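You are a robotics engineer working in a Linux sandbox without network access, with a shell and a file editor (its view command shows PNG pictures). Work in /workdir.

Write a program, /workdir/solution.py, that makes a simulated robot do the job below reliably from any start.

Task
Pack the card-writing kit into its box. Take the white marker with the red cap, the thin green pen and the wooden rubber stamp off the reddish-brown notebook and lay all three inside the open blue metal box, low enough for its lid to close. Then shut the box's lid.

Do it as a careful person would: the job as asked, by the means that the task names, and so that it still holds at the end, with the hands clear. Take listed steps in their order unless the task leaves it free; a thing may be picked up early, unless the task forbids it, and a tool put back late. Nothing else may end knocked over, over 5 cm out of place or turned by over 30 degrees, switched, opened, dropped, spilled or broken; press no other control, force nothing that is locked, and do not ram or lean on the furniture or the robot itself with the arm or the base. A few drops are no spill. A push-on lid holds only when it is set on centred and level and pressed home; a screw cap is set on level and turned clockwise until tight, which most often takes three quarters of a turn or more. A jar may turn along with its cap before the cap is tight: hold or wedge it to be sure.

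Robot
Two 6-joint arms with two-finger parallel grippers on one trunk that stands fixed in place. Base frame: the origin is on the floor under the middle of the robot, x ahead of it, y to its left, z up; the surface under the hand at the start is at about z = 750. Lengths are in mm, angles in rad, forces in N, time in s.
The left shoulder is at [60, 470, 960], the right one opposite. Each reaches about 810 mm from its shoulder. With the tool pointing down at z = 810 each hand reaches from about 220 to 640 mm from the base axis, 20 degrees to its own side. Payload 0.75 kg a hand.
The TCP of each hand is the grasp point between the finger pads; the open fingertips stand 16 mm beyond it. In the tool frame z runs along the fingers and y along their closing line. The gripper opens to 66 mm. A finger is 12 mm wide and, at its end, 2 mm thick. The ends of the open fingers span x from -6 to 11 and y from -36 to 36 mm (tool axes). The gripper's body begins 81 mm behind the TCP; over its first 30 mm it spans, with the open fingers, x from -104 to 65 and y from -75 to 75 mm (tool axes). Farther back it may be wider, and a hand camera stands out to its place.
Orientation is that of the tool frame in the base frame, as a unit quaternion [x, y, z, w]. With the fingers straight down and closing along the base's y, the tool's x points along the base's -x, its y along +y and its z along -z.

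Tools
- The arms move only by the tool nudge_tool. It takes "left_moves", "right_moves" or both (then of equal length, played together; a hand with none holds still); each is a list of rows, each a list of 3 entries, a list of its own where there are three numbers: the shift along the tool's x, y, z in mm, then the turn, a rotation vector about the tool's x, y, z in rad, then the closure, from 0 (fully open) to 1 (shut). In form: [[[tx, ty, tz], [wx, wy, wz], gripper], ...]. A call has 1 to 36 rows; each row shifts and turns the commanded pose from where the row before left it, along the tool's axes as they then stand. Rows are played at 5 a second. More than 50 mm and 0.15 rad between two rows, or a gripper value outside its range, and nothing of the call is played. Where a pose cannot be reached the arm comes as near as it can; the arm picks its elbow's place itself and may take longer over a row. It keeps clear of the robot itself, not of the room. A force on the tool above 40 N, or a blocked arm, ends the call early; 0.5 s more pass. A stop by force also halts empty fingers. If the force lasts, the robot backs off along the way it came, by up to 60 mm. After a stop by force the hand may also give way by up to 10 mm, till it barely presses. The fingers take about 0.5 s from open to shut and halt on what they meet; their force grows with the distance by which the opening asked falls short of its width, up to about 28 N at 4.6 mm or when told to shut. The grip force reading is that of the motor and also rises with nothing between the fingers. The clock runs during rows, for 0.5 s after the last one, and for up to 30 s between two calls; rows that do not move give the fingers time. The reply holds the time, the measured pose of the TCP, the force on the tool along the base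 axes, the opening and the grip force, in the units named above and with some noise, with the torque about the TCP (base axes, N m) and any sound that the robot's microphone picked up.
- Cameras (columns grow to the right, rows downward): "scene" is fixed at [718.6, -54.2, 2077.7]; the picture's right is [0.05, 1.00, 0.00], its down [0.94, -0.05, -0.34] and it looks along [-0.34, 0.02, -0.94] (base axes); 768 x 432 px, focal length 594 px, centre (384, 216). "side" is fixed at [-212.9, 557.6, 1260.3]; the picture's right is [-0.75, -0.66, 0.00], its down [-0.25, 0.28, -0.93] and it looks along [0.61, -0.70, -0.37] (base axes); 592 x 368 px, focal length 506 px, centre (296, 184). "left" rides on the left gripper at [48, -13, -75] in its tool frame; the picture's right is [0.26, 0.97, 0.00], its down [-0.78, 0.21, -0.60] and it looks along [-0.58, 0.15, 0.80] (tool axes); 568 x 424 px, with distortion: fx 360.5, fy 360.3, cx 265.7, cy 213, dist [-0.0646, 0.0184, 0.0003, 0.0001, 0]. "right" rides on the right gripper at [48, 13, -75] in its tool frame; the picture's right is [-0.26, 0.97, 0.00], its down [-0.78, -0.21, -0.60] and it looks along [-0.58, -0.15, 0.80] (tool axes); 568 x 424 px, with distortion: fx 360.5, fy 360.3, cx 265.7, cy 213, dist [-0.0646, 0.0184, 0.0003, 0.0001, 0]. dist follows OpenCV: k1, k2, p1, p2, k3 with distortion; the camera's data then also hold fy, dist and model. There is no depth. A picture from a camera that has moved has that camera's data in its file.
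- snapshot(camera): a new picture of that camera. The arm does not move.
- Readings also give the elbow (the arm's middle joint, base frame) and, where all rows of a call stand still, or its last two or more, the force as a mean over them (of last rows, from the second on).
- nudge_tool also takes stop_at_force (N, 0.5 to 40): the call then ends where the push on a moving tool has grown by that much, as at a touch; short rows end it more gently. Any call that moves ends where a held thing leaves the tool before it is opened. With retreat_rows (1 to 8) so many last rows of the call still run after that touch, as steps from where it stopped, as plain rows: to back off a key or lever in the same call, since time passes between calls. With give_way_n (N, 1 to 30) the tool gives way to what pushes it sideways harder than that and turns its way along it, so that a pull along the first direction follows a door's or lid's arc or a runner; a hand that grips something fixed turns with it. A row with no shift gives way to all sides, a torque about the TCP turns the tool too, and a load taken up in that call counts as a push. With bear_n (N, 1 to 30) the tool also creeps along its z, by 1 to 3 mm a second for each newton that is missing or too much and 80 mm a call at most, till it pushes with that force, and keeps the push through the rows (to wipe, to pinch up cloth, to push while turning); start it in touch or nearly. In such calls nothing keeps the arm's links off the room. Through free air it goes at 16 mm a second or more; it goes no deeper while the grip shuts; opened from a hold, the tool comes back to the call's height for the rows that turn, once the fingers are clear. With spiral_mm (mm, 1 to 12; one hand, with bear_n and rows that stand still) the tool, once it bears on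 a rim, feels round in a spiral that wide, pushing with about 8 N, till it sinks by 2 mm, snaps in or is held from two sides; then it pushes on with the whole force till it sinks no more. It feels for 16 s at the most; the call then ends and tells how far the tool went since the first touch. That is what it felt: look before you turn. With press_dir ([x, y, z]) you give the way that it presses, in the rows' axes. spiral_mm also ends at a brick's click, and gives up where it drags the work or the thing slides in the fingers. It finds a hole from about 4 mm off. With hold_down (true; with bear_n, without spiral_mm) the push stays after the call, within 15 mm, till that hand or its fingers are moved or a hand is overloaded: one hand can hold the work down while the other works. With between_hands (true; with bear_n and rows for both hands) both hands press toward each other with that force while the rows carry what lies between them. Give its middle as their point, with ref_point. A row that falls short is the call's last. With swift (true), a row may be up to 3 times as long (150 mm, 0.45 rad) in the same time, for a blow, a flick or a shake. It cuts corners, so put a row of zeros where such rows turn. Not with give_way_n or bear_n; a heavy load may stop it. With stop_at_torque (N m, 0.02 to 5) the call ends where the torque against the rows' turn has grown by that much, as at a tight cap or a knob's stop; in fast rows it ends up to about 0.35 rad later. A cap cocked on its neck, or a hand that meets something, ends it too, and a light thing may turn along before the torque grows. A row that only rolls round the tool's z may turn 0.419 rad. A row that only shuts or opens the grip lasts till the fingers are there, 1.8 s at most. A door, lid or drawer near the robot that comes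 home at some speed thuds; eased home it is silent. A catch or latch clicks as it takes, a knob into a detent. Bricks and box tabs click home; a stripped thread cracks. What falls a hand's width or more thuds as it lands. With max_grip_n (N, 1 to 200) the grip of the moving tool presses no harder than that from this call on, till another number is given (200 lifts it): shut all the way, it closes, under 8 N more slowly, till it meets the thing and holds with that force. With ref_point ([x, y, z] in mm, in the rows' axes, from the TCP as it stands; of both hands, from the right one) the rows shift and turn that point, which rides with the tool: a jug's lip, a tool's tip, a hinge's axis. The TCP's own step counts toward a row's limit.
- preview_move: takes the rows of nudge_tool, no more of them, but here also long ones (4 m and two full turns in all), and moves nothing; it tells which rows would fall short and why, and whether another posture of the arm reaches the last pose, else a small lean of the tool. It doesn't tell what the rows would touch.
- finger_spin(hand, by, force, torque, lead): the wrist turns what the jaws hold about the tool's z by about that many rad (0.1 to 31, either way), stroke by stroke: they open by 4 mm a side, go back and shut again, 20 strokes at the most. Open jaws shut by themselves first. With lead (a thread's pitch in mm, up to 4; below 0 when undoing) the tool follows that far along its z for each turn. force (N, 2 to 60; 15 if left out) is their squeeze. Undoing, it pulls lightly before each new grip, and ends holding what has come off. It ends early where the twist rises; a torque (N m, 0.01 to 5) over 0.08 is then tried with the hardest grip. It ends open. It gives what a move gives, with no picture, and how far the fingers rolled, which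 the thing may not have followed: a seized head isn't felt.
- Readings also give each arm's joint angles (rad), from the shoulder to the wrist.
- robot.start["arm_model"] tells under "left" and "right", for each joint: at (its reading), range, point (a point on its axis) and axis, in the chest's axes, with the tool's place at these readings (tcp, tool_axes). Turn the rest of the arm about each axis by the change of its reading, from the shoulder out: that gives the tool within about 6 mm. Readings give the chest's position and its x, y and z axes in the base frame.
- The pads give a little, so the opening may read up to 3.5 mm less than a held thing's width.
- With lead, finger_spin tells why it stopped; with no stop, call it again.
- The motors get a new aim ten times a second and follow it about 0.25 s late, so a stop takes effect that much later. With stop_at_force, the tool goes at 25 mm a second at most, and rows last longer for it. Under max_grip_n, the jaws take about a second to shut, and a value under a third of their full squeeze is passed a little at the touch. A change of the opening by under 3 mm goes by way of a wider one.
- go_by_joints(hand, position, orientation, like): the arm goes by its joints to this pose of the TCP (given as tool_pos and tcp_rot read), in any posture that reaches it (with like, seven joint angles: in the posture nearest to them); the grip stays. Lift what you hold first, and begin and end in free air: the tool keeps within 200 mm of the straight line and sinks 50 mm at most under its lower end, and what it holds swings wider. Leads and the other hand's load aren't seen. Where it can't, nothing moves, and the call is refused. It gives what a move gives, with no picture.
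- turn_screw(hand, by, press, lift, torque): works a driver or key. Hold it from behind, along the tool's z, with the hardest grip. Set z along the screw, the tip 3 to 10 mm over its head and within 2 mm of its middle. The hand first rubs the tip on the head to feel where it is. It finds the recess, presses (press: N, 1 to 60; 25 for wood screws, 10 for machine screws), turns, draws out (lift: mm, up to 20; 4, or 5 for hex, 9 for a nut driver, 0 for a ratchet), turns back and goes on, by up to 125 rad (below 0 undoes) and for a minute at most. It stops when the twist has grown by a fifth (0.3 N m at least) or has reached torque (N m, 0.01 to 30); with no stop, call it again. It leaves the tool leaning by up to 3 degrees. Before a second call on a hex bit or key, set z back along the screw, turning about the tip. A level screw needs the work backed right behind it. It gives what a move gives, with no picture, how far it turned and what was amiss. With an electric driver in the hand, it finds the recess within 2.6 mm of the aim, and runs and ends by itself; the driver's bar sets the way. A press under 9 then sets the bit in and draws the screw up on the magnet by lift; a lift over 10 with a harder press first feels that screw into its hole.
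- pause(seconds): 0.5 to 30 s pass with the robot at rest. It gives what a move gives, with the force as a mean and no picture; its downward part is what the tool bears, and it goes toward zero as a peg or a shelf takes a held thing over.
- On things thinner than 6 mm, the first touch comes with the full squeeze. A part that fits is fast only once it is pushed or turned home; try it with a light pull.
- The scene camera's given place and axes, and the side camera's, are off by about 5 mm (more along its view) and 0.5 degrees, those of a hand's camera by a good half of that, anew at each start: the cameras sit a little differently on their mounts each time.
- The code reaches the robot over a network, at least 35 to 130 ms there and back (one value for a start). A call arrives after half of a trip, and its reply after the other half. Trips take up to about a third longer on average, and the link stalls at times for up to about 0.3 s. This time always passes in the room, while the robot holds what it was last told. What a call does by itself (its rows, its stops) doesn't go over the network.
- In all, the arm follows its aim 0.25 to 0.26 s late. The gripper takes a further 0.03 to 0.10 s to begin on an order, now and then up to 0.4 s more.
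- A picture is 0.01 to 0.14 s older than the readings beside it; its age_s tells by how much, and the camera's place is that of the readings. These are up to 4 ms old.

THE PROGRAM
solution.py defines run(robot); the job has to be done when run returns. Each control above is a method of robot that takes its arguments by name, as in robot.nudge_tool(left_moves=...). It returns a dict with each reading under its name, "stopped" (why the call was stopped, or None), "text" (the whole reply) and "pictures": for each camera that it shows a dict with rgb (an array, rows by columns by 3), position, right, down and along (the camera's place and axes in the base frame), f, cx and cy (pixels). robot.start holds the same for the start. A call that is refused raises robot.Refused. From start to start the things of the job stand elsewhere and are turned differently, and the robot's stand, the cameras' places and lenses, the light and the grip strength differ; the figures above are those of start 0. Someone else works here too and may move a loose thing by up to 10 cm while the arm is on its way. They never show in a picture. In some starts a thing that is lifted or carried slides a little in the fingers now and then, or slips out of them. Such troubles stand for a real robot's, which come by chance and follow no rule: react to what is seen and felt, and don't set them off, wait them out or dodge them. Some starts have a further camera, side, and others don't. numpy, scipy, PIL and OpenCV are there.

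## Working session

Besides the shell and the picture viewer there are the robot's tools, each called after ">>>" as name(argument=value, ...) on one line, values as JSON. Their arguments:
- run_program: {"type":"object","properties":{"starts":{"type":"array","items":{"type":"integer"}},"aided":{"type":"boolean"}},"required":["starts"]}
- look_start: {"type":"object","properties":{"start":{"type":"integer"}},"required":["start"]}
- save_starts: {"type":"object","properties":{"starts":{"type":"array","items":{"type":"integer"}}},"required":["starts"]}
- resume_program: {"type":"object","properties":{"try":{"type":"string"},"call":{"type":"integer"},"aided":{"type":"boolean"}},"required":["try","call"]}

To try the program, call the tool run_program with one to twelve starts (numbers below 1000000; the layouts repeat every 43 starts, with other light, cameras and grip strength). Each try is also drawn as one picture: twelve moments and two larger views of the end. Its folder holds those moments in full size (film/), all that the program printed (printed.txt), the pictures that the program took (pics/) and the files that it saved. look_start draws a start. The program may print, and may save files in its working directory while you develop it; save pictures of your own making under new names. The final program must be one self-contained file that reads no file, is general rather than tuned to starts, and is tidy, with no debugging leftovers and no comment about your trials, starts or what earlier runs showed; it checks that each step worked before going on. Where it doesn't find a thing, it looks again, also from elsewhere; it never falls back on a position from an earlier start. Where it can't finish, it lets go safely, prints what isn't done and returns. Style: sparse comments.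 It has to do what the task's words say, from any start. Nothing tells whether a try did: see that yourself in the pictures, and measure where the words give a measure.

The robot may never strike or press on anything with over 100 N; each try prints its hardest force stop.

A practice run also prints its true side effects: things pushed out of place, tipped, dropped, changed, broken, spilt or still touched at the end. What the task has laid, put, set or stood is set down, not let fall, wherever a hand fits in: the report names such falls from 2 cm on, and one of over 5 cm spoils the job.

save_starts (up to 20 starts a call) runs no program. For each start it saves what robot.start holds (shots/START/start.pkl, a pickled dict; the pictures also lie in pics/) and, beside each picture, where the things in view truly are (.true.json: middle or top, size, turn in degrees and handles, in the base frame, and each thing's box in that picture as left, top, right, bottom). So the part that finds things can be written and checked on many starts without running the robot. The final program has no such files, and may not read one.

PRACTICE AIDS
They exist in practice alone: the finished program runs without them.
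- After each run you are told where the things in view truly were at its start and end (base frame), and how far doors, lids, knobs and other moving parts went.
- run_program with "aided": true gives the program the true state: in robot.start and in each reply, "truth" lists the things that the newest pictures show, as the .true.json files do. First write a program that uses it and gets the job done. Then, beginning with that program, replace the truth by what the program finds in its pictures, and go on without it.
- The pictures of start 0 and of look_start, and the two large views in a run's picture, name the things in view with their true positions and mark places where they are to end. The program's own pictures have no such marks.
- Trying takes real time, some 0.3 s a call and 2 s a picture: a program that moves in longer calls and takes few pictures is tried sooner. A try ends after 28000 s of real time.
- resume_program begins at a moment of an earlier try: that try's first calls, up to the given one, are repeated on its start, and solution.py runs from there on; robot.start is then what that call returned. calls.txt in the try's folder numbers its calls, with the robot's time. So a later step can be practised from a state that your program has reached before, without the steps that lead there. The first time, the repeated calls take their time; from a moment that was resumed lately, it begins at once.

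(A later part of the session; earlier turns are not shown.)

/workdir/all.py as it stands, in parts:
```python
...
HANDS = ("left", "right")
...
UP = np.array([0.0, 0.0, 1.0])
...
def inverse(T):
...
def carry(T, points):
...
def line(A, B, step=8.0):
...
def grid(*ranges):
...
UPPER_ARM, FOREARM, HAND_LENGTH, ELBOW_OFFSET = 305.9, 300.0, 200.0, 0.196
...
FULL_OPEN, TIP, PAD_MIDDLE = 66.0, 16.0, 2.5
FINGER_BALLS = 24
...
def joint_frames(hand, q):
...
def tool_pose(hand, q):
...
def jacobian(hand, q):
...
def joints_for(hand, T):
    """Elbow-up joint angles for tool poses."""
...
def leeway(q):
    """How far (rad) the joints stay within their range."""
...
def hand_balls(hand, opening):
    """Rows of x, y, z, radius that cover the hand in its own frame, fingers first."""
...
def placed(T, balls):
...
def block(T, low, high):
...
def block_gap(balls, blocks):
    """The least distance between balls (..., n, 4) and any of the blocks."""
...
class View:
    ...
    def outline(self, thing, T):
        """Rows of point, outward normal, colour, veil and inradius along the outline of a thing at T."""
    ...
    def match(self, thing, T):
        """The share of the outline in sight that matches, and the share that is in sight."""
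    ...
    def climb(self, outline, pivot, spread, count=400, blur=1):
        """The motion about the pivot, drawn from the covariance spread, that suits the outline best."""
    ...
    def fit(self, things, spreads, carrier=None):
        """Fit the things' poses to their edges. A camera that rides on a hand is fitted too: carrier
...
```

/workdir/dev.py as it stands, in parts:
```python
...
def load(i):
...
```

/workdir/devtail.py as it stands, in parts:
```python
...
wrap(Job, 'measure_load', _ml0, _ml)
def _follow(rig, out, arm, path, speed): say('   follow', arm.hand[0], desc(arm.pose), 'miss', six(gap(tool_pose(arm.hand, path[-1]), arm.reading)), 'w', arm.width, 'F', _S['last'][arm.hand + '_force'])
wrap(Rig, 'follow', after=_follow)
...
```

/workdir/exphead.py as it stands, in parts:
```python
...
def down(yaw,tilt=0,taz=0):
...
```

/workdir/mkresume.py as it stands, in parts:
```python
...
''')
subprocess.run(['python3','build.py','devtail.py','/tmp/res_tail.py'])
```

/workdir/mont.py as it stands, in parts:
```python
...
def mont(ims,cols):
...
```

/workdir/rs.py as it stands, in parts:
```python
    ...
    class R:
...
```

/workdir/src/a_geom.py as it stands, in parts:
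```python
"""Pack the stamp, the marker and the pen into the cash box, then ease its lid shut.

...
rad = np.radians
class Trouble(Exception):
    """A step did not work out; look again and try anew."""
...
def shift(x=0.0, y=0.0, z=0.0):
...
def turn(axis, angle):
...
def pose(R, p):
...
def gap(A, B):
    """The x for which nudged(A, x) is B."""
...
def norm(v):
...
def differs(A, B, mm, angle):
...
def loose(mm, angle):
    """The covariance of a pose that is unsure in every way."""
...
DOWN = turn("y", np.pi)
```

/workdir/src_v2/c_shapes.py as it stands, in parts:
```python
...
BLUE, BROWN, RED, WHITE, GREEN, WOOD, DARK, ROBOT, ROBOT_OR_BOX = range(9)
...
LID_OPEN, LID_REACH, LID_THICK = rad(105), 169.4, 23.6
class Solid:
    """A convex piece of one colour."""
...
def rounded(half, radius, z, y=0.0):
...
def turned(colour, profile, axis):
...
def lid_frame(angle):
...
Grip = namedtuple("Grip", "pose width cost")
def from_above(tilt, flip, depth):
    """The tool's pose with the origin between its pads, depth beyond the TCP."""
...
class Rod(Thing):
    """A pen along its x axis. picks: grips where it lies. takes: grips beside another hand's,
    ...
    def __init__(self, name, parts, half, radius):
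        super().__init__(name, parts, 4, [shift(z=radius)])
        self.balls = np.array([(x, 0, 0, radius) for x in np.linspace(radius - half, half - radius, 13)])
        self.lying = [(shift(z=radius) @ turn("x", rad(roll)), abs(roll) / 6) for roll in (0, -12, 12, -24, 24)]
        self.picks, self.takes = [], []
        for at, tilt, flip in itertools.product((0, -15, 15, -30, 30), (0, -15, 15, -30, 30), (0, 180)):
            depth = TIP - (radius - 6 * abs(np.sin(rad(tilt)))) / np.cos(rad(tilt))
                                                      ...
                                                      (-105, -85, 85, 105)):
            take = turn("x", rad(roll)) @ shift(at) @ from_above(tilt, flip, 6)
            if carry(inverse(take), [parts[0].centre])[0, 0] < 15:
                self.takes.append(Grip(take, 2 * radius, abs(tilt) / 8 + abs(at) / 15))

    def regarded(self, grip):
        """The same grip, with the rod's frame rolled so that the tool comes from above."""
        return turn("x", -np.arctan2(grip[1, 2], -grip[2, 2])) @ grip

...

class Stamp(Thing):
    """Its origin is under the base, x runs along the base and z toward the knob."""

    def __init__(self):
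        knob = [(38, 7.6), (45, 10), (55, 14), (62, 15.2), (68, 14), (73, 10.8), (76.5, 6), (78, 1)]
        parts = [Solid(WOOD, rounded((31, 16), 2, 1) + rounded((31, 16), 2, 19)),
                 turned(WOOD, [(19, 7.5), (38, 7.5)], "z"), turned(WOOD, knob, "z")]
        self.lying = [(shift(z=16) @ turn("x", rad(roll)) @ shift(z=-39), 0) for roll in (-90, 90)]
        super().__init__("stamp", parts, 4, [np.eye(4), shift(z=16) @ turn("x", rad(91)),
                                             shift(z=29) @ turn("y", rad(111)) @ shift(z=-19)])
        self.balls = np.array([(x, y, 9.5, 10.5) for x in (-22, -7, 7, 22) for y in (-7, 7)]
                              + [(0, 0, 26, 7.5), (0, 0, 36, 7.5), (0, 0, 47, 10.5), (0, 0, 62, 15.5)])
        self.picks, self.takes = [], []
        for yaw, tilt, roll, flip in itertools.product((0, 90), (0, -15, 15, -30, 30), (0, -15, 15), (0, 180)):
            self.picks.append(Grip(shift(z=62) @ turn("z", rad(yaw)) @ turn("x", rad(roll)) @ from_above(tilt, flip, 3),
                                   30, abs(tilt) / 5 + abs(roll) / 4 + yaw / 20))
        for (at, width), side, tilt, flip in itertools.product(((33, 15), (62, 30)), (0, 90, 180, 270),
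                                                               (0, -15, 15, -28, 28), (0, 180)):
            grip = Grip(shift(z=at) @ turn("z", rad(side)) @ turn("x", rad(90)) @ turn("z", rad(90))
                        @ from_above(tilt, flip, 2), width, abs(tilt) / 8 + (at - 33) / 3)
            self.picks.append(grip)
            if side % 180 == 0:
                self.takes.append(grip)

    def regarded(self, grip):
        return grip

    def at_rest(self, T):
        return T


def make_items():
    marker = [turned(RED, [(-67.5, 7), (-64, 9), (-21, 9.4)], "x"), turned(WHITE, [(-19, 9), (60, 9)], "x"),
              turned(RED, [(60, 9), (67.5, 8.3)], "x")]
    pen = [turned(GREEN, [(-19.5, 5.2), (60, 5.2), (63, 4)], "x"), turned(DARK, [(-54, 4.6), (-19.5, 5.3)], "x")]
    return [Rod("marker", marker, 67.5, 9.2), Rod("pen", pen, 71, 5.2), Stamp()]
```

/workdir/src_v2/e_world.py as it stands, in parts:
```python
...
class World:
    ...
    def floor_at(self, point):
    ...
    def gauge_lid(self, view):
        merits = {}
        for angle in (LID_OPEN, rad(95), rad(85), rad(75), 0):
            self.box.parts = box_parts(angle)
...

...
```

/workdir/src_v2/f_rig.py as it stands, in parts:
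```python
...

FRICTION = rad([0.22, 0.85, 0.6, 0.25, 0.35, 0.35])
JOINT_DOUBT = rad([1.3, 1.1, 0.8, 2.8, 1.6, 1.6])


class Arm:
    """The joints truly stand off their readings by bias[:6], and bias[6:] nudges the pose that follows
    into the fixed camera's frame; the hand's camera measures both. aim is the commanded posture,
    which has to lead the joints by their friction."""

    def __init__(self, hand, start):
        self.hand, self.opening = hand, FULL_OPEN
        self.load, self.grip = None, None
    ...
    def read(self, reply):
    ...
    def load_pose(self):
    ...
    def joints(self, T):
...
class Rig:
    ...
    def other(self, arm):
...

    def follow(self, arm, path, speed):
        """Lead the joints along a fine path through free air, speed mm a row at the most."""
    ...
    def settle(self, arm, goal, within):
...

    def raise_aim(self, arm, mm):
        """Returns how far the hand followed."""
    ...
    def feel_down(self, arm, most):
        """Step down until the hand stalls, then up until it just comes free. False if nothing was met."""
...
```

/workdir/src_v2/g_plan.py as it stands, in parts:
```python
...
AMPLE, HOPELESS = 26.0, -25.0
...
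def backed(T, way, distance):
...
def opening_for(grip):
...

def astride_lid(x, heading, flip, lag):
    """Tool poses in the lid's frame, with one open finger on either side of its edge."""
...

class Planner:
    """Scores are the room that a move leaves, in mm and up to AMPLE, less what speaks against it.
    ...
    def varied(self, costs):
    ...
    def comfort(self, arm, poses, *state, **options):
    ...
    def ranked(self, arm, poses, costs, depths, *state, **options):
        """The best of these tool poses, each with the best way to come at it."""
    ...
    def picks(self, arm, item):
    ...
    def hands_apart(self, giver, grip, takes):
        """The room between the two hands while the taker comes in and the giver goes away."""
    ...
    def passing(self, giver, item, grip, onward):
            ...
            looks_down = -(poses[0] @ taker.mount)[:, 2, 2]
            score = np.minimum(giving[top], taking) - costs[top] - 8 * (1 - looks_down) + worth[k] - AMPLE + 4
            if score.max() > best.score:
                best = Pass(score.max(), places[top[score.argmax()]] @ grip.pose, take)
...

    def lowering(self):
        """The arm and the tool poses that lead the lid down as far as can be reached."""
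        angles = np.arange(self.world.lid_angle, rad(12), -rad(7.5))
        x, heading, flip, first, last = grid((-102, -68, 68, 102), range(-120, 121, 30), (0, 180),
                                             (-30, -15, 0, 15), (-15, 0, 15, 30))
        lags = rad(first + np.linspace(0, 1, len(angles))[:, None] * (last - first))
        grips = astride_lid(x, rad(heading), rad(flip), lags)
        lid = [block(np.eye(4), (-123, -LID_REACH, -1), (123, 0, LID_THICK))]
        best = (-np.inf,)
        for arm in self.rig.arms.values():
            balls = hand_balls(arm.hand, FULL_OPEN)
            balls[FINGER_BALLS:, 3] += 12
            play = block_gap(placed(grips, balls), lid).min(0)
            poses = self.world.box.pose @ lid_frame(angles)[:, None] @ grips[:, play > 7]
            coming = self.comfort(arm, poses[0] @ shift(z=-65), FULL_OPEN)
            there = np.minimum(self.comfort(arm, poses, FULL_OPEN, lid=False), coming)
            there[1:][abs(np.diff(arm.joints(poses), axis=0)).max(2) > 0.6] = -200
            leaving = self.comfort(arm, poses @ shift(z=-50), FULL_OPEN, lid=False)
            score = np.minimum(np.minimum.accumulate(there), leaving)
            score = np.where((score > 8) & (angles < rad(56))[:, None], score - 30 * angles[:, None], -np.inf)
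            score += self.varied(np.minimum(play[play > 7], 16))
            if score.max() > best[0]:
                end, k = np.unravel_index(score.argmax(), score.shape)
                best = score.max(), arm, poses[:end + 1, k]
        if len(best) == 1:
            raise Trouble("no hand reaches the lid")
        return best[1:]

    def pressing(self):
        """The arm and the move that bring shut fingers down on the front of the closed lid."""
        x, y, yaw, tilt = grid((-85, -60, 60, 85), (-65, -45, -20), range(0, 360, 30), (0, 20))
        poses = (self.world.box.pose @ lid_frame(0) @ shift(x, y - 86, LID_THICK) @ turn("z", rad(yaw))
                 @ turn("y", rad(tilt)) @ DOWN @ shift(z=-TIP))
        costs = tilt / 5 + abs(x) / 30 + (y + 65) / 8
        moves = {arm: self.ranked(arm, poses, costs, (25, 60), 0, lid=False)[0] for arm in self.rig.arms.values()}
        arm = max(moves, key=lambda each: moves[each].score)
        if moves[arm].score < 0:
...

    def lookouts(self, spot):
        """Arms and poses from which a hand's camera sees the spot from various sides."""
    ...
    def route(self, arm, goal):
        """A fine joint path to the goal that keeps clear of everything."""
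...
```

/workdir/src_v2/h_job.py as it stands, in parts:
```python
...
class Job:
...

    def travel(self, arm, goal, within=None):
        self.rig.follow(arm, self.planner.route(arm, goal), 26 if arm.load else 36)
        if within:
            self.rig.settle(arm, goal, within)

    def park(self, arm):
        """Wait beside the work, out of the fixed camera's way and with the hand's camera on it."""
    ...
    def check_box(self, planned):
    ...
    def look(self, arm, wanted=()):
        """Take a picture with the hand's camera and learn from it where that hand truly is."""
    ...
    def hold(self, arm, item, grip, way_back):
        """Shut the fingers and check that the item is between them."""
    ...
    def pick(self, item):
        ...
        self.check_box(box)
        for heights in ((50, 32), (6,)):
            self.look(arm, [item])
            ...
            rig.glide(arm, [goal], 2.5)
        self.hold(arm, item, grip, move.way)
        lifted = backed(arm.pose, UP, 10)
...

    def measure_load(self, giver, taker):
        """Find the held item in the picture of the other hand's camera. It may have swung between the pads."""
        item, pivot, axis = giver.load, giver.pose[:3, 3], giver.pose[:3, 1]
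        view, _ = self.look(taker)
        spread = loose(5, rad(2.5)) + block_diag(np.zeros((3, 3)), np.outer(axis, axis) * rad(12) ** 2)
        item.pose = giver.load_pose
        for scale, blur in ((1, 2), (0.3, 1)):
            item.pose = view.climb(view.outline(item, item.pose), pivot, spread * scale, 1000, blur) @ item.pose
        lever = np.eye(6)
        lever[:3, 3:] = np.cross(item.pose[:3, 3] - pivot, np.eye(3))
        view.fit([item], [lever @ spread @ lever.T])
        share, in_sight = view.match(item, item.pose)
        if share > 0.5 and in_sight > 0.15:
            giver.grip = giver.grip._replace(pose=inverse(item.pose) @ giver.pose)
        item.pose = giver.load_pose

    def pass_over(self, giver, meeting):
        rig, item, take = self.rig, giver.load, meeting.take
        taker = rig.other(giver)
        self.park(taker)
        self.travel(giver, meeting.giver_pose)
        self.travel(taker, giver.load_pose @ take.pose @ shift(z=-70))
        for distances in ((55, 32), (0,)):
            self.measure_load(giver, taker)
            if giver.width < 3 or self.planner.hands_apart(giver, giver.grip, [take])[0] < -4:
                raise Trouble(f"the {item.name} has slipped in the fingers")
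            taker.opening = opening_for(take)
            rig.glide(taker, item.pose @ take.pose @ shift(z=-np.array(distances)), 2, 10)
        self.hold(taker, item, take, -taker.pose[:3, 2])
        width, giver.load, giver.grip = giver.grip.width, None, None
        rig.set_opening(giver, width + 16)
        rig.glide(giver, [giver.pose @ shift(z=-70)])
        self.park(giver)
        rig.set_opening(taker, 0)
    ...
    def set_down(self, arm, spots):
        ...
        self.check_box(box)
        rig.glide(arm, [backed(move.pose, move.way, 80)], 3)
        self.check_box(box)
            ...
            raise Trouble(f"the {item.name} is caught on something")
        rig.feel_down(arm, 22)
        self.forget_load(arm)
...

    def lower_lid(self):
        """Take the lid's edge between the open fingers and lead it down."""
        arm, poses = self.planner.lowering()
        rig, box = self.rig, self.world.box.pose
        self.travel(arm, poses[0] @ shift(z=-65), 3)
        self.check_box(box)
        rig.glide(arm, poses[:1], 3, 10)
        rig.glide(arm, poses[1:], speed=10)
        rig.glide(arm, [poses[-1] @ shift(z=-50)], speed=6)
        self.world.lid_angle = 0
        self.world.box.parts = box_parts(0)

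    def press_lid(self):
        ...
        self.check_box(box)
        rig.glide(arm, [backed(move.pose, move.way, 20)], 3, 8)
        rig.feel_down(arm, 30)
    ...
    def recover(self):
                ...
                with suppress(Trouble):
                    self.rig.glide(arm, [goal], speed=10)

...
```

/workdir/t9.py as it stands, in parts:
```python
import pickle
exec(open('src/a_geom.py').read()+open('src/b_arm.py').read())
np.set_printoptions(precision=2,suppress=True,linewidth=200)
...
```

```bash
cd /workdir && cat > fr1.py <<'E'
from rs import *
import matplotlib; matplotlib.use('Agg'); import matplotlib.pyplot as plt
fig,ax=plt.subplots(4,6,figsize=(18,11))
for row,st in enumerate((3,9,22,27)):
    data,servo=pickle.load(open(f'runs/010_start{st}/data.pkl','rb'));s0=dev.load(st)[0]
    for hand,col in (('left','r'),('right','b')):
        S=[x for x in servo if x[0]==hand]
        # true command: park move first is not logged, so start from the believed aim
        C=tool_pose(hand,S[0][1]);L=[];TA=[]
        for _,a0,aims,q,F,M,ja in S:
            C=C@inverse(tool_pose(hand,a0))@tool_pose(hand,aims[-1]);J=jacobian(hand,q)
            L.append(np.degrees(joints_for(hand,C)-q));TA.append(J[:3].T@F/1000+J[3:].T@M)
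        L,TA=np.array(L),np.array(TA)
        for j in range(6): ax[row,j].plot(L[:,j],TA[:,j],col+'.');ax[row,j].grid(True)
plt.tight_layout();plt.savefig('v/a.png',dpi=80)
E
python3 fr1.py 2>&1 | tail -3
```

```text
    import matplotlib; matplotlib.use('Agg'); import matplotlib.pyplot as plt
    ^^^^^^^^^^^^^^^^^
ModuleNotFoundError: No module named 'matplotlib'
```

```bash
cd /workdir && cat > fr1.py <<'E'
from rs import *
def scatter(sets,n=270):
    im=np.full((n,n,3),255,np.uint8);X=np.concatenate([s[0] for s in sets]);Y=np.concatenate([s[1] for s in sets]);mx,my=abs(X).max()*1.1,abs(Y).max()*1.1
    cv2.line(im,(n//2,0),(n//2,n),(200,)*3);cv2.line(im,(0,n//2),(n,n//2),(200,)*3);cv2.rectangle(im,(0,0),(n-1,n-1),0)
    for (x,y),c in zip(sets,((0,0,255),(255,0,0))):
        for a,b in zip(x,y): cv2.circle(im,(int(n/2+a/mx*n/2),int(n/2-b/my*n/2)),2,c,-1)
    cv2.putText(im,'x%.2f y%.2f'%(mx,my),(3,14),0,.5,0,1);return im
ims=[]
for row,st in enumerate((3,9,22,27)):
    data,servo=pickle.load(open(f'runs/010_start{st}/data.pkl','rb'));R=[]
    for hand in HANDS:
        S=[x for x in servo if x[0]==hand]
        C=tool_pose(hand,S[0][1]);L=[];TA=[]
        for _,a0,aims,q,F,M,ja in S:
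            C=C@inverse(tool_pose(hand,a0))@tool_pose(hand,aims[-1]);J=jacobian(hand,q)
            L.append(np.degrees(joints_for(hand,C)-q));TA.append(J[:3].T@F/1000+J[3:].T@M)
        R.append((np.array(L),np.array(TA)))
    ims+=[scatter([(L[:,j],TA[:,j]) for L,TA in R]) for j in range(6)]
cv2.imwrite('v/a.png',mont(ims,6))
E
python3 fr1.py 2>&1 | tail -3
```

```text
(no output)
```

View /workdir/v/a.png

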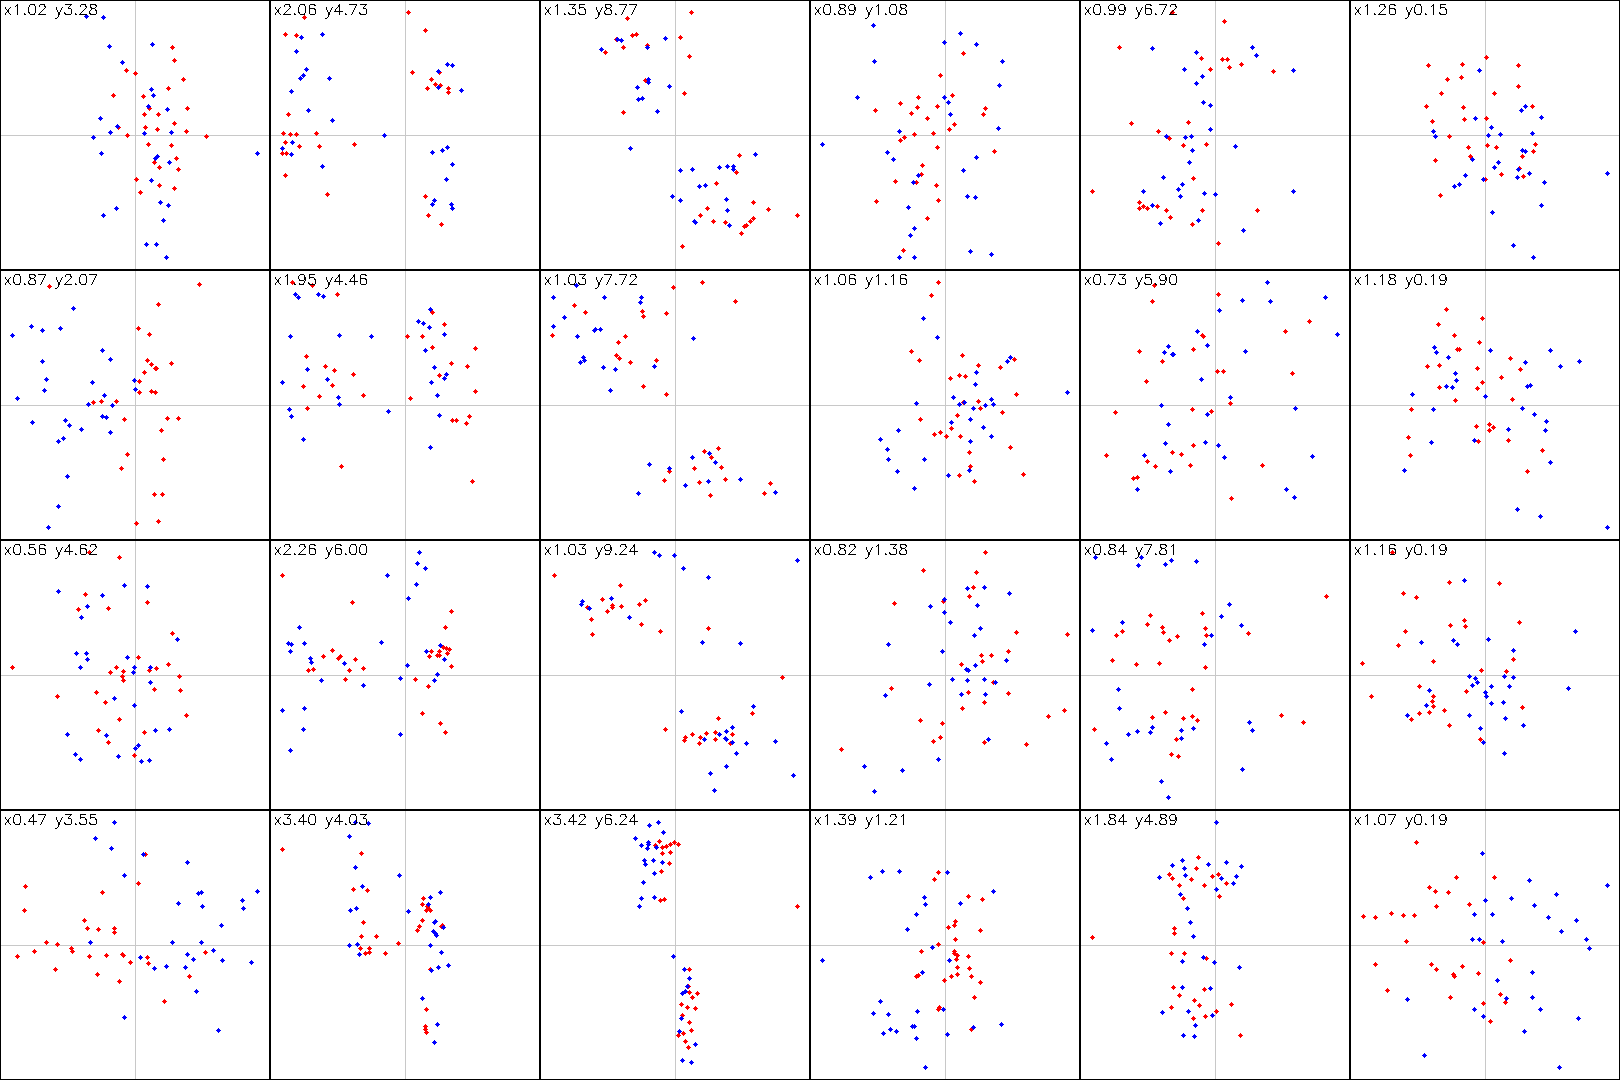

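```bash
cd /workdir && cat > fr2.py <<'E'
from rs import *
from scipy.optimize import least_squares
np.set_printoptions(precision=2)
def moments(hand,q):
    F=joint_frames(hand,q);ax=[f[:3,k] for f,k in zip(F,(2,1,1,2,1,2))]
    coms=[(1,carry(F[1],[(0,0,150)])[0],1.),(2,carry(F[2],[(0,0,150)])[0],1.),(4,carry(F[5],[(0,0,-130)])[0],1.)]
    return np.array([sum(m*np.cross(c-F[j][:3,3],-UP)@ax[j] for k,c,m in coms if k>=j or (k==4 and j==5)) for j in range(6)])/1000
ims=[];ALL=[]
for st in (3,9,22,27):
    data,servo=pickle.load(open(f'runs/010_start{st}/data.pkl','rb'))
    for hand in HANDS:
        S=[x for x in servo if x[0]==hand];C=tool_pose(hand,S[0][1]);rows=[];qp=S[0][1]
        for _,a0,aims,q,F,M,ja in S:
            P=C@inverse(tool_pose(hand,a0))@tool_pose(hand,aims);c=joints_for(hand,np.concatenate([C[None],P]));C=P[-1]
            rows.append((np.degrees(c),np.degrees(qp),np.degrees(q),moments(hand,q),q));qp=q
        ALL.append((st,hand,rows))
def sim(c,q0,g,f):
    q=q0
    for x in c: q=min(max(q,x-g-f),x-g+f)
    return q
if __name__=='__main__':
  for j in range(6):
    print('joint',j+1)
    for st,hand,rows in ALL:
        res=lambda p,k:np.array([sim(c[:,j],q0[j],p[0]+k*p[2]*m[j],abs(p[1])+k*p[3]*abs(m[j]))-q[j] for c,q0,q,m,_ in rows])
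        a=least_squares(res,[0,.3,0,0],args=(0,),loss='soft_l1',f_scale=.2);b=least_squares(res,a.x,args=(1,),loss='soft_l1',f_scale=.2)
        print('  ',st,hand[0],'g,f',a.x[:2],'rms %.2f'%np.std(a.fun),'| with load',b.x,'rms %.2f'%np.std(b.fun),'m %.2f..%.2f'%(min(r[3][j] for r in rows),max(r[3][j] for r in rows)))
E
python3 fr2.py
```

```text
joint 1
   3 l g,f [0.18 0.14] rms 0.11 | with load [0.18 0.14 0.   0.  ] rms 0.11 m 0.00..0.00
   3 r g,f [-0.02  0.21] rms 0.15 | with load [-0.02  0.21  0.    0.  ] rms 0.15 m 0.00..0.00
   9 l g,f [0.06 0.1 ] rms 0.14 | with load [0.06 0.1  0.   0.  ] rms 0.14 m 0.00..0.00
   9 r g,f [-0.38  0.13] rms 0.17 | with load [-0.38  0.13  0.    0.  ] rms 0.17 m 0.00..0.00
   22 l g,f [-0.03  0.11] rms 0.11 | with load [-0.03  0.11  0.    0.  ] rms 0.11 m 0.00..0.00
   22 r g,f [-0.08  0.12] rms 0.07 | with load [-0.08  0.12  0.    0.  ] rms 0.07 m 0.00..0.00
   27 l g,f [-0.11  0.09] rms 0.14 | with load [-0.11  0.09  0.    0.  ] rms 0.14 m 0.00..0.00
   27 r g,f [0.13 0.13] rms 0.09 | with load [0.13 0.13 0.   0.  ] rms 0.09 m 0.00..0.00
joint 2
   3 l g,f [-0.64  1.06] rms 0.24 | with load [ 0.59  0.94 -1.5   0.22] rms 0.15 m 0.28..1.04
   3 r g,f [-0.45  1.08] rms 0.28 | with load [ 0.67  0.5  -1.3   0.72] rms 0.12 m 0.29..1.03
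   9 l g,f [-0.21  0.97] rms 0.34 | with load [ 0.91  0.61 -1.56  0.59] rms 0.17 m 0.25..1.04
   9 r g,f [-0.47  0.88] rms 0.29 | with load [ 0.46  0.27 -1.27  0.9 ] rms 0.14 m 0.26..1.07
   22 l g,f [-0.23  0.85] rms 0.36 | with load [ 1.05  0.08 -1.73  1.08] rms 0.12 m 0.28..1.07
   22 r g,f [-0.7  1. ] rms 0.40 | with load [ 1.52  1.06 -2.28  0.08] rms 0.16 m 0.26..1.17
   27 l g,f [-0.25  0.8 ] rms 0.44 | with load [ 1.14  0.71 -2.31  0.32] rms 0.17 m 0.28..1.15
   27 r g,f [-0.22  1.  ] rms 0.23 | with load [ 0.81  0.42 -1.45  0.91] rms 0.11 m 0.26..1.00
joint 3
   3 l g,f [0.14 0.48] rms 0.28 | with load [ 0.12 -0.    0.07  1.11] rms 0.28 m 0.38..0.46
   3 r g,f [0.01 0.35] rms 0.21 | with load [ 0.96  0.41 -2.28 -0.16] rms 0.20 m 0.32..0.47
   9 l g,f [-0.02  0.28] rms 0.30 | with load [-0.17  1.16  0.31 -2.05] rms 0.30 m 0.36..0.47
   9 r g,f [-0.22  0.39] rms 0.24 | with load [ 0.42  0.69 -1.54 -0.74] rms 0.24 m 0.36..0.46
   22 l g,f [-0.09  0.36] rms 0.25 | with load [-0.37  1.7   0.62 -3.08] rms 0.24 m 0.37..0.47
   22 r g,f [0.14 0.24] rms 0.37 | with load [-2.08  3.79  5.12 -8.18] rms 0.28 m 0.38..0.46
   27 l g,f [0.04 0.31] rms 0.52 | with load [ 0.23  0.3  -0.46  0.03] rms 0.53 m 0.32..0.46
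   27 r g,f [-0.2   0.45] rms 0.18 | with load [-0.43  0.6   0.54 -0.35] rms 0.17 m 0.26..0.46
joint 4
   3 l g,f [-0.11  0.13] rms 0.16 | with load [-0.14  0.09  2.98  2.94] rms 0.15 m -0.02..0.05
   3 r g,f [-0.07  0.14] rms 0.28 | with load [ 0.    0.17  3.05 -0.12] rms 0.27 m -0.05..0.02
   9 l g,f [0.14 0.09] rms 0.22 | with load [0.09 0.06 4.06 3.24] rms 0.21 m -0.01..0.04
   9 r g,f [0.15 0.16] rms 0.31 | with load [ 0.42  0.35 14.8  -7.66] rms 0.27 m -0.04..0.02
   22 l g,f [0.14 0.13] rms 0.28 | with load [ 0.3   0.   -4.19  4.11] rms 0.23 m -0.00..0.05
   22 r g,f [0.05 0.14] rms 0.18 | with load [ 0.11 -0.    3.4   6.14] rms 0.15 m -0.05..0.03
   27 l g,f [0.1  0.08] rms 0.17 | with load [0.08 0.   2.88 5.5 ] rms 0.15 m -0.02..0.04
   27 r g,f [-0.22  0.25] rms 0.29 | with load [-0.21  0.02  0.04  8.75] rms 0.28 m -0.05..-0.00
joint 5
   3 l g,f [-0.23  0.22] rms 0.22 | with load [-0.22  0.17 -0.24  6.15] rms 0.21 m -0.04..0.02
   3 r g,f [-0.13  0.15] rms 0.21 | with load [-0.09  0.27  2.72 -5.09] rms 0.19 m -0.04..0.03
   9 l g,f [-0.18  0.17] rms 0.22 | with load [-0.2  -0.    3.51 11.67] rms 0.19 m -0.03..0.03
   9 r g,f [0.02 0.22] rms 0.22 | with load [ 0.03  0.33 -2.3  -7.83] rms 0.21 m -0.03..0.03
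   22 l g,f [-0.23  0.13] rms 0.28 | with load [-0.24  0.12  4.57  1.01] rms 0.27 m -0.05..0.04
   22 r g,f [-0.3   0.14] rms 0.27 | with load [ -0.32   0.21 -10.43  -7.11] rms 0.25 m -0.02..0.01
   27 l g,f [-0.23  0.19] rms 0.36 | with load [-0.22  0.21 -1.63 -1.17] rms 0.36 m -0.04..0.04
   27 r g,f [-0.19  0.25] rms 0.16 | with load [-0.2   0.28  0.47 -3.07] rms 0.16 m -0.06..0.03
joint 6
   3 l g,f [-0.02  0.25] rms 0.25 | with load [-0.02  0.25  0.    0.  ] rms 0.25 m -0.00..0.00
   3 r g,f [0.15 0.2 ] rms 0.28 | with load [0.15 0.2  0.   0.  ] rms 0.28 m -0.00..0.00
   9 l g,f [-0.04  0.16] rms 0.27 | with load [-0.04  0.16  0.    0.  ] rms 0.27 m -0.00..0.00
   9 r g,f [0.11 0.33] rms 0.38 | with load [0.11 0.33 0.   0.  ] rms 0.38 m -0.00..0.00
   22 l g,f [-0.28  0.18] rms 0.33 | with load [-0.28  0.18  0.    0.  ] rms 0.33 m -0.00..0.00
   22 r g,f [0.01 0.19] rms 0.24 | with load [0.01 0.19 0.   0.  ] rms 0.24 m -0.00..0.00
   27 l g,f [-0.32  0.08] rms 0.31 | with load [-0.32  0.08  0.    0.  ] rms 0.31 m -0.00..0.00
   27 r g,f [0.28 0.07] rms 0.38 | with load [0.28 0.07 0.   0.  ] rms 0.38 m -0.00..0.00
```

```bash
cd /workdir && python3 - <<'E'
def sub(p,a,b):
    s=open(p).read();assert s.count(a)==1,(p,a[:50],s.count(a));open(p,'w').write(s.replace(a,b))
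def between(p,a,b,new):
    s=open(p).read();i=s.index(a);j=s.index(b,i) if b else len(s);open(p,'w').write(s[:i]+new+s[j:])
p='src/c_shapes.py'
between(p,'class Stamp(Thing):','    def regarded(self, grip):\n        return grip','''class Stamp(Thing):
    """Its origin is under the rubber, x runs along the base and z toward the knob."""

    def __init__(self):
        base = sum((rounded((31 - inset, 15 - inset), 1.5, z)
                    for inset, z in ((1.3, 5), (0, 6.3), (0, 16.7), (1.3, 18))), [])
        knob = [(33.5, 6.5), (57, 15.2), (62, 16.1), (67, 15.7), (72, 13.5), (76, 7.6), (78, 1.5)]
        parts = [Solid(WOOD, base), turned(WOOD, [(18, 10.2), knob[0]], "z"), turned(WOOD, knob, "z")]
        self.lying = [(shift(z=15.5) @ turn("x", rad(roll)) @ shift(z=-39), 0) for roll in (-90, 90)]
        super().__init__("stamp", parts, 4, [np.eye(4), self.lying[0][0], shift(z=34.8) @ turn("y", rad(108))])
        self.balls = np.array([(x, y, 9, 10) for x in (-22, -7, 7, 22) for y in (-6, 6)]
                              + [(0, 0, 25, 8), (0, 0, 35, 7), (0, 0, 47, 11), (0, 0, 62, 16)])
        self.picks, self.takes = [], []
        for yaw, tilt, roll, flip in itertools.product((0, 90), (0, -15, 15, -30, 30), (0, -15, 15), (0, 180)):
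            knob = shift(z=63) @ turn("z", rad(yaw)) @ turn("x", rad(roll)) @ from_above(tilt, flip, 5)
            self.picks.append(Grip(knob, 31, abs(tilt) / 5 + abs(roll) / 4 + yaw / 20))
        for side, tilt, flip in itertools.product((0, 90, 180, 270), (0, -10, 14, 28), (0, 180)):
            neck = shift(z=35) @ turn("z", rad(side)) @ turn("x", rad(90)) @ turn("z", rad(90))
            self.picks.append(Grip(neck @ from_above(tilt, flip, 4), 15, abs(tilt) / 8))
            if side % 180 == 0 and flip:
                self.takes.append(self.picks[-1])
        for end, side, tilt, flip in itertools.product((-23, 23), (-90, 90), (0, -14, 14, -28, 28), (0, 180)):
            across = shift(end, 0, 9) @ turn("x", rad(side)) @ from_above(tilt, flip, 10)
            self.takes.append(Grip(across, 18, abs(tilt) / 8 + 1))

''')
between(p,'def make_items():',None,'''def make_items():
    marker = [turned(RED, [(-68, 6.9), (-64.5, 9.1), (-20.6, 9.4)], "x"),
              turned(WHITE, [(-18.6, 8.5), (60, 8.5)], "x"), turned(RED, [(60, 9), (68, 8.5)], "x")]
    pen = [turned(GREEN, [(-19.4, 5), (60, 4.85), (62.7, 3.7)], "x"), turned(DARK, [(-54, 4.6), (-19.4, 5.2)], "x")]
    return [Rod("marker", marker, 68, 9.2), Rod("pen", pen, 71, 5.2), Stamp()]
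''')
sub(p,'from_above(tilt, flip, 6)\n','from_above(tilt, flip, 5)\n')

p='src/f_rig.py'
sub(p,'''FRICTION = rad([0.22, 0.85, 0.6, 0.25, 0.35, 0.35])
JOINT_DOUBT = rad([1.3, 1.1, 0.8, 2.8, 1.6, 1.6])
''','''JOINT_DOUBT = rad([1.3, 1.1, 0.8, 2.8, 1.6, 1.6])


def aim_range(q):
    """The lowest and highest aim at which the joints stay at q, by their friction and the shoulder's load."""
    load = 0.76 * np.sin(q[1] + ELBOW_OFFSET) + 0.45 * np.sin(q[1] + q[2])
    friction = rad([0.17, 0.5 + 0.65 * load, 0.5, 0.2, 0.28, 0.28])
    middle = q + rad([0, 0.9 - 1.6 * load, 0, 0, 0, 0])
    return middle - friction, middle + friction
''')
sub(p,''' aim is the commanded posture,
    which has to lead the joints by their friction."""''',''' aim is the commanded posture."""''')
between(p,'    def follow(self','    def raise_aim','''    def follow(self, arm, path, speed, most=np.inf):
        """Lead the joints along a fine path, speed mm a row at the most. Ending more than most mm
        off means that the hand has met something."""
        aims = [arm.aim]
        for before, q in zip(np.vstack([arm.q, path]), path):
            aims.append(np.clip(aims[-1] + 9 * (q - before), *aim_range(q)))
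        aims = np.array(aims)
        poses = tool_pose(arm.hand, aims)
        turns = Rotation.from_matrix((inverse(poses[:-1]) @ poses[1:])[:, :3, :3]).magnitude()
        way = np.r_[0, np.maximum(norm(np.diff(poses[:, :3, 3], axis=0)), 300 * turns).cumsum()]
        rows = int(np.ceil(way[-1] / speed)) + 2
        pace = np.minimum(np.minimum(np.arange(1, rows + 1), np.arange(rows, 0, -1)), 3).cumsum()
        marks = way[-1] * np.r_[pace, pace[-1]] / pace[-1]
        self.play(arm, np.stack([np.interp(marks, way, joint) for joint in aims.T], 1))
        if differs(arm.reading, tool_pose(arm.hand, path[-1]), most, np.inf):
            raise Trouble(f"the {arm.hand} hand has met something")
        arm.aim = np.clip(arm.aim - path[-1] + arm.q, *aim_range(arm.q))

    def glide(self, arm, goals, speed=14, most=np.inf):
        """Take the tool along straight lines through the goals."""
        corners = [arm.pose] + list(goals)
        path = arm.joints(np.concatenate([line(a, b)[1:] for a, b in zip(corners, corners[1:])]))
        if leeway(path).min() < -0.08 or abs(np.diff(np.vstack([arm.q, path]), axis=0)).max() > 0.5:
            raise Trouble(f"the {arm.hand} arm doesn't reach there")
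        self.follow(arm, path, speed, most)

    def approach(self, arm, goals):
        """Go from goal to goal, each stage making up for the last one's error, and never push."""
        for goal in goals:
            self.glide(arm, [goal], 9, 9)

''')

p='src/g_plan.py'
between(p,'def astride_lid','class Planner','''def on_lid(box, angle, x, back):
    """Fingertip frames on the lid's outer face, back mm from its front edge; they keep the box's axes."""
    return box @ lid_frame(angle) @ shift(x, back - LID_REACH, LID_THICK) @ turn("x", angle)


''')
between(p,'    def lowering(self)','    def lookouts','''    def lowering(self):
        """The arm and the tool poses by which shut fingers come down behind the lid and tip it over."""
        start = self.world.lid_angle
        angles = np.linspace(start + rad(18), max(start - rad(55), 0), 8)[:, None]
        x, lean, heading, roll = grid((-100, -75, 75, 100, 0), (0, 20, 40), range(0, 360, 45), range(0, 360, 45))
        stance = turn("z", rad(heading)) @ turn("y", rad(lean)) @ turn("z", rad(roll)) @ DOWN @ shift(x=-PAD_MIDDLE, z=-TIP)
        poses = on_lid(self.world.box.pose, angles, x, 32) @ stance
        lid = [block(np.eye(4), (-123, -LID_REACH, -1), (123, 0, LID_THICK)),
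               block(np.eye(4), (-55, -100, 0), (55, -74, 46))]
        in_lid = inverse(self.world.box.pose @ lid_frame(np.minimum(angles, start))) @ poses
        best = (-np.inf,)
        for arm in self.rig.arms.values():
            balls = placed(in_lid, hand_balls(arm.hand, 0))
            play = np.minimum(block_gap(balls[0], lid) + 8, block_gap(balls[..., FINGER_BALLS - 8:, :], lid).min(0) + 14)
            there = self.comfort(arm, np.concatenate([poses, backed(poses[[0, -1]], UP, 55)]), 0, lid=False).min(0)
            score = np.minimum(there, play) - self.varied(lean / 10 + (x == 0) * 2)
            score[abs(np.diff(arm.joints(poses), axis=0)).max((0, 2)) > 0.5] = -200
            if score.max() > best[0]:
                best = score.max(), arm, poses[:, score.argmax()]
        if best[0] < 0:
            raise Trouble("no hand reaches the lid")
        return best[1:]

    def pressing(self):
        """The arm and the move that bring shut fingers down on the front of the closed lid."""
        x, back, yaw, tilt = grid((-85, -60, 60, 85), (20, 40, 60), range(0, 360, 30), (0, 20))
        poses = (on_lid(self.world.box.pose, 0, x, back) @ turn("z", rad(yaw)) @ turn("y", rad(tilt))
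                 @ DOWN @ shift(z=-TIP))
        costs = tilt / 5 + abs(x) / 30 + back / 8
        moves = {arm: self.ranked(arm, poses, costs, (25, 60), 0, lid=False)[0] for arm in self.rig.arms.values()}
        arm = max(moves, key=lambda each: moves[each].score)
        if moves[arm].score < 0:
            raise Trouble("no hand reaches the lid")
        return arm, moves[arm]

''')
sub(p,'''            score = np.minimum(giving[top], taking) - costs[top] - 8 * (1 - looks_down) + worth[k] - AMPLE + 4
''','''            clutter = 8 * (1 - looks_down) + 30 * np.maximum(0.6 - looks_down, 0)
            score = np.minimum(giving[top], taking) - costs[top] - clutter + worth[k] - AMPLE + 4
''')

p='src/e_world.py'
sub(p,'(LID_OPEN, rad(95), rad(85), rad(75), 0)','rad([105, 90, 75, 60, 45, 25, 0])')

p='src/h_job.py'
sub(p,'''    def travel(self, arm, goal, within=None):
        self.rig.follow(arm, self.planner.route(arm, goal), 26 if arm.load else 36)
        if within:
            self.rig.settle(arm, goal, within)
''','''    def travel(self, arm, goal):
        self.rig.follow(arm, self.planner.route(arm, goal), 26 if arm.load else 36)
''')
between(p,'        for heights in ((50, 32), (6,)):','        self.hold(arm, item, grip, move.way)','''        for heights in ((50, 32), (9,)):
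            self.look(arm, [item])
            if item.pose is not None and isinstance(item, Stamp):
                item.pose = min(item.pose @ turn("z", np.array([0, np.pi])), key=lambda T: norm(gap(planned, T)[3:]))
            if item.pose is None or differs(planned, item.pose, 14, rad(14)):
                raise Trouble(f"the {item.name} is not where it was")
            goal = item.pose @ grip.pose
            rig.glide(arm, backed(goal, move.way, np.array(heights)), 10, 9 if heights[-1] < 10 else np.inf)
        if carry(goal, [(PAD_MIDDLE, 0, TIP)])[0, 2] < self.world.floor_at(item.pose[:3, 3]) + 5:
            rig.approach(arm, [backed(goal, UP, 4)])
            rig.feel_down(arm, 12)
        else:
            rig.approach(arm, [goal])
''')
between(p,'    def measure_load','        self.hold(taker, item','''    def measure_load(self, giver, taker):
        """Find the held item in the picture of the other hand's camera. It may have swung between the pads."""
        item, pivot, axis = giver.load, giver.pose[:3, 3], giver.pose[:3, 1]
        view, _ = self.look(taker)
        spread = loose(5, rad(2.5)) + block_diag(np.zeros((3, 3)), np.outer(axis, axis) * rad(12) ** 2)
        lever = np.eye(6)
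        lever[:3, 3:] = np.cross(giver.load_pose[:3, 3] - pivot, np.eye(3))
        for width, needed in ((1, 0.75), (4, 0.65), (1, 0.5)):
            item.pose = giver.load_pose
            for scale, blur in ((width, 2), (0.3, 1)):
                item.pose = view.climb(view.outline(item, item.pose), pivot, spread * scale, 1000, blur) @ item.pose
            view.fit([item], [lever @ spread @ lever.T])
            share, in_sight = view.match(item, item.pose)
            if share > needed and in_sight > 0.15:
                giver.grip = giver.grip._replace(pose=inverse(item.pose) @ giver.pose)
                return
        raise Trouble(f"the {item.name} is not to be seen in the {giver.hand} hand")

    def pass_over(self, giver, meeting):
        rig, item, take = self.rig, giver.load, meeting.take
        taker = rig.other(giver)
        self.park(taker)
        self.travel(giver, meeting.giver_pose)
        self.travel(taker, giver.load_pose @ take.pose @ shift(z=-70))
        self.measure_load(giver, taker)
        goal = item.pose @ take.pose
        if (self.planner.hands_apart(giver, giver.grip, [take])[0] < -2
                or differs(taker.pose, goal @ shift(z=-70), 40, rad(20))):
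            raise Trouble(f"the {item.name} has shifted in the fingers")
        taker.opening = opening_for(take)
        rig.glide(taker, goal @ shift(z=-np.array([60, 36])), 10)
        rig.approach(taker, goal @ shift(z=-np.array([14, 0])))
''')
between(p,'        rig.glide(arm, [backed(move.pose, move.way, 80)], 3)','        rig.feel_down(arm, 22)','''        rig.glide(arm, [backed(move.pose, move.way, 85)])
        self.check_box(box)
        above = backed(move.pose, UP, 12)
        rig.approach(arm, [backed(above, move.way, 45), backed(above, move.way, 15), above])
''')
between(p,'    def lower_lid','        self.world.lid_angle = 0','''    def lower_lid(self):
        """Tip the lid slowly past its balance; its own weight takes it down."""
        arm, poses = self.planner.lowering()
        rig, box = self.rig, self.world.box.pose
        arm.opening = 0
        self.travel(arm, backed(poses[0], UP, 55))
        self.check_box(box)
        rig.glide(arm, [backed(poses[0], UP, 35)])
        rig.approach(arm, poses[:1])
        rig.glide(arm, poses[1:], 7)
        rig.glide(arm, [backed(poses[-1], UP, 55)])
''')
sub(p,"rig.glide(arm, [backed(move.pose, move.way, 20)], 3, 8)","rig.glide(arm, [backed(move.pose, UP, 16)], 8)")
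sub(p,"self.rig.glide(arm, [goal], speed=10)","self.rig.glide(arm, [goal], 10)")
sub('src/a_geom.py','then ease its lid shut','then shut its lid')
sub('devtail.py','def _follow(rig, out, arm, path, speed): say','def _follow(rig, out, arm, path, speed, most=0): say')
E
cat u6.py; cat mock.py | head -70
```

```text
from lib import *
import sys
for i in range(int(sys.argv[1]),int(sys.argv[2])):
    job,s,T=truejob(i);w=job.world;P=job.planner;t0=time.time()
    for it in w.items: it.pose=w.box.pose@it.lying[0][0]
    try:
        arm,poses=P.lowering();L=inverse(w.box.pose@lid_frame(LID_OPEN))@poses[0]
        out='%s end %3.0f x%4.0f z%s c%3.0f %s -> %s'%(arm.hand[0],105-7.5*(len(poses)-1),L[0,3],L[:3,2],P.comfort(arm,poses,66,lid=False).min(),describe(poses[0]),describe(poses[-1]))
    except Trouble as e: out=str(e)
    w.lid_angle=0;arm,m=P.pressing()
    print('%2d'%i,out,'| press',arm.hand[0],'%.0f'%m.score,'%.0fs'%(time.time()-t0),flush=True)
# logic smoke test: ideal arms, no vision
from lib import *
import sys
class Mock:
    class Refused(Exception): pass
    def __init__(s,start):
        s.start=start;s.T={h:pose(Rotation.from_quat(start[h+'_tcp_rot']).as_matrix(),start[h+'_tool_pos']) for h in HANDS};s.w={h:66. for h in HANDS};s.n=0;s.rows=0
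    def nudge_tool(s,**k):
        (key,rows),=k.items();h=key.split('_')[0];s.n+=1;s.rows+=len(rows);assert 1<=len(rows)<=36
        for t,w,c in rows:
            assert norm(np.array(t))<=50 and norm(np.array(w))<=.15,(t,w)
            s.T[h]=s.T[h]@pose(cv2.Rodrigues(np.array(w,float))[0],t);s.w[h]=66*(1-c)
        r={'stopped':None,'text':''}
        for g in HANDS:
            r[g+'_tcp_rot']=Rotation.from_matrix(s.T[g][:3,:3]).as_quat();r[g+'_tool_pos']=s.T[g][:3,3].copy();r[g+'_grip_width']=max(s.w[g],s.width.get(g,0))
        return r
    width={}
FRICTION[:]=1e-6
def hold(f):
    def g(job,arm,item,grip,way): job.rig.robot.width[arm.hand]=grip.width-2;return f(job,arm,item,grip,way)
    return g
Job.hold=hold(Job.hold);Job.look=lambda *a,**k:(None,True);World.survey=World.gauge_lid=Rig.view=lambda *a,**k:None
def ml(job,giver,taker): giver.load.pose=giver.load_pose
Job.measure_load=ml
Rig.feel_down=lambda rig,arm,most:rig.raise_aim(arm,-most/2-1)
init=Job.__init__
for i in map(int,sys.argv[1:]):
    s,T=dev.load(i)
    def ji(job,robot):
        init(job,robot);w=job.world
        for t in [w.box,w.notebook]+w.items:t.pose=truepose(t.name,T)
        w.fence()
    Job.__init__=ji;m=Mock(s);t0=time.time();run(m);print(i,m.n,'calls',m.rows,'rows %.0f s'%(time.time()-t0),flush=True)
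```

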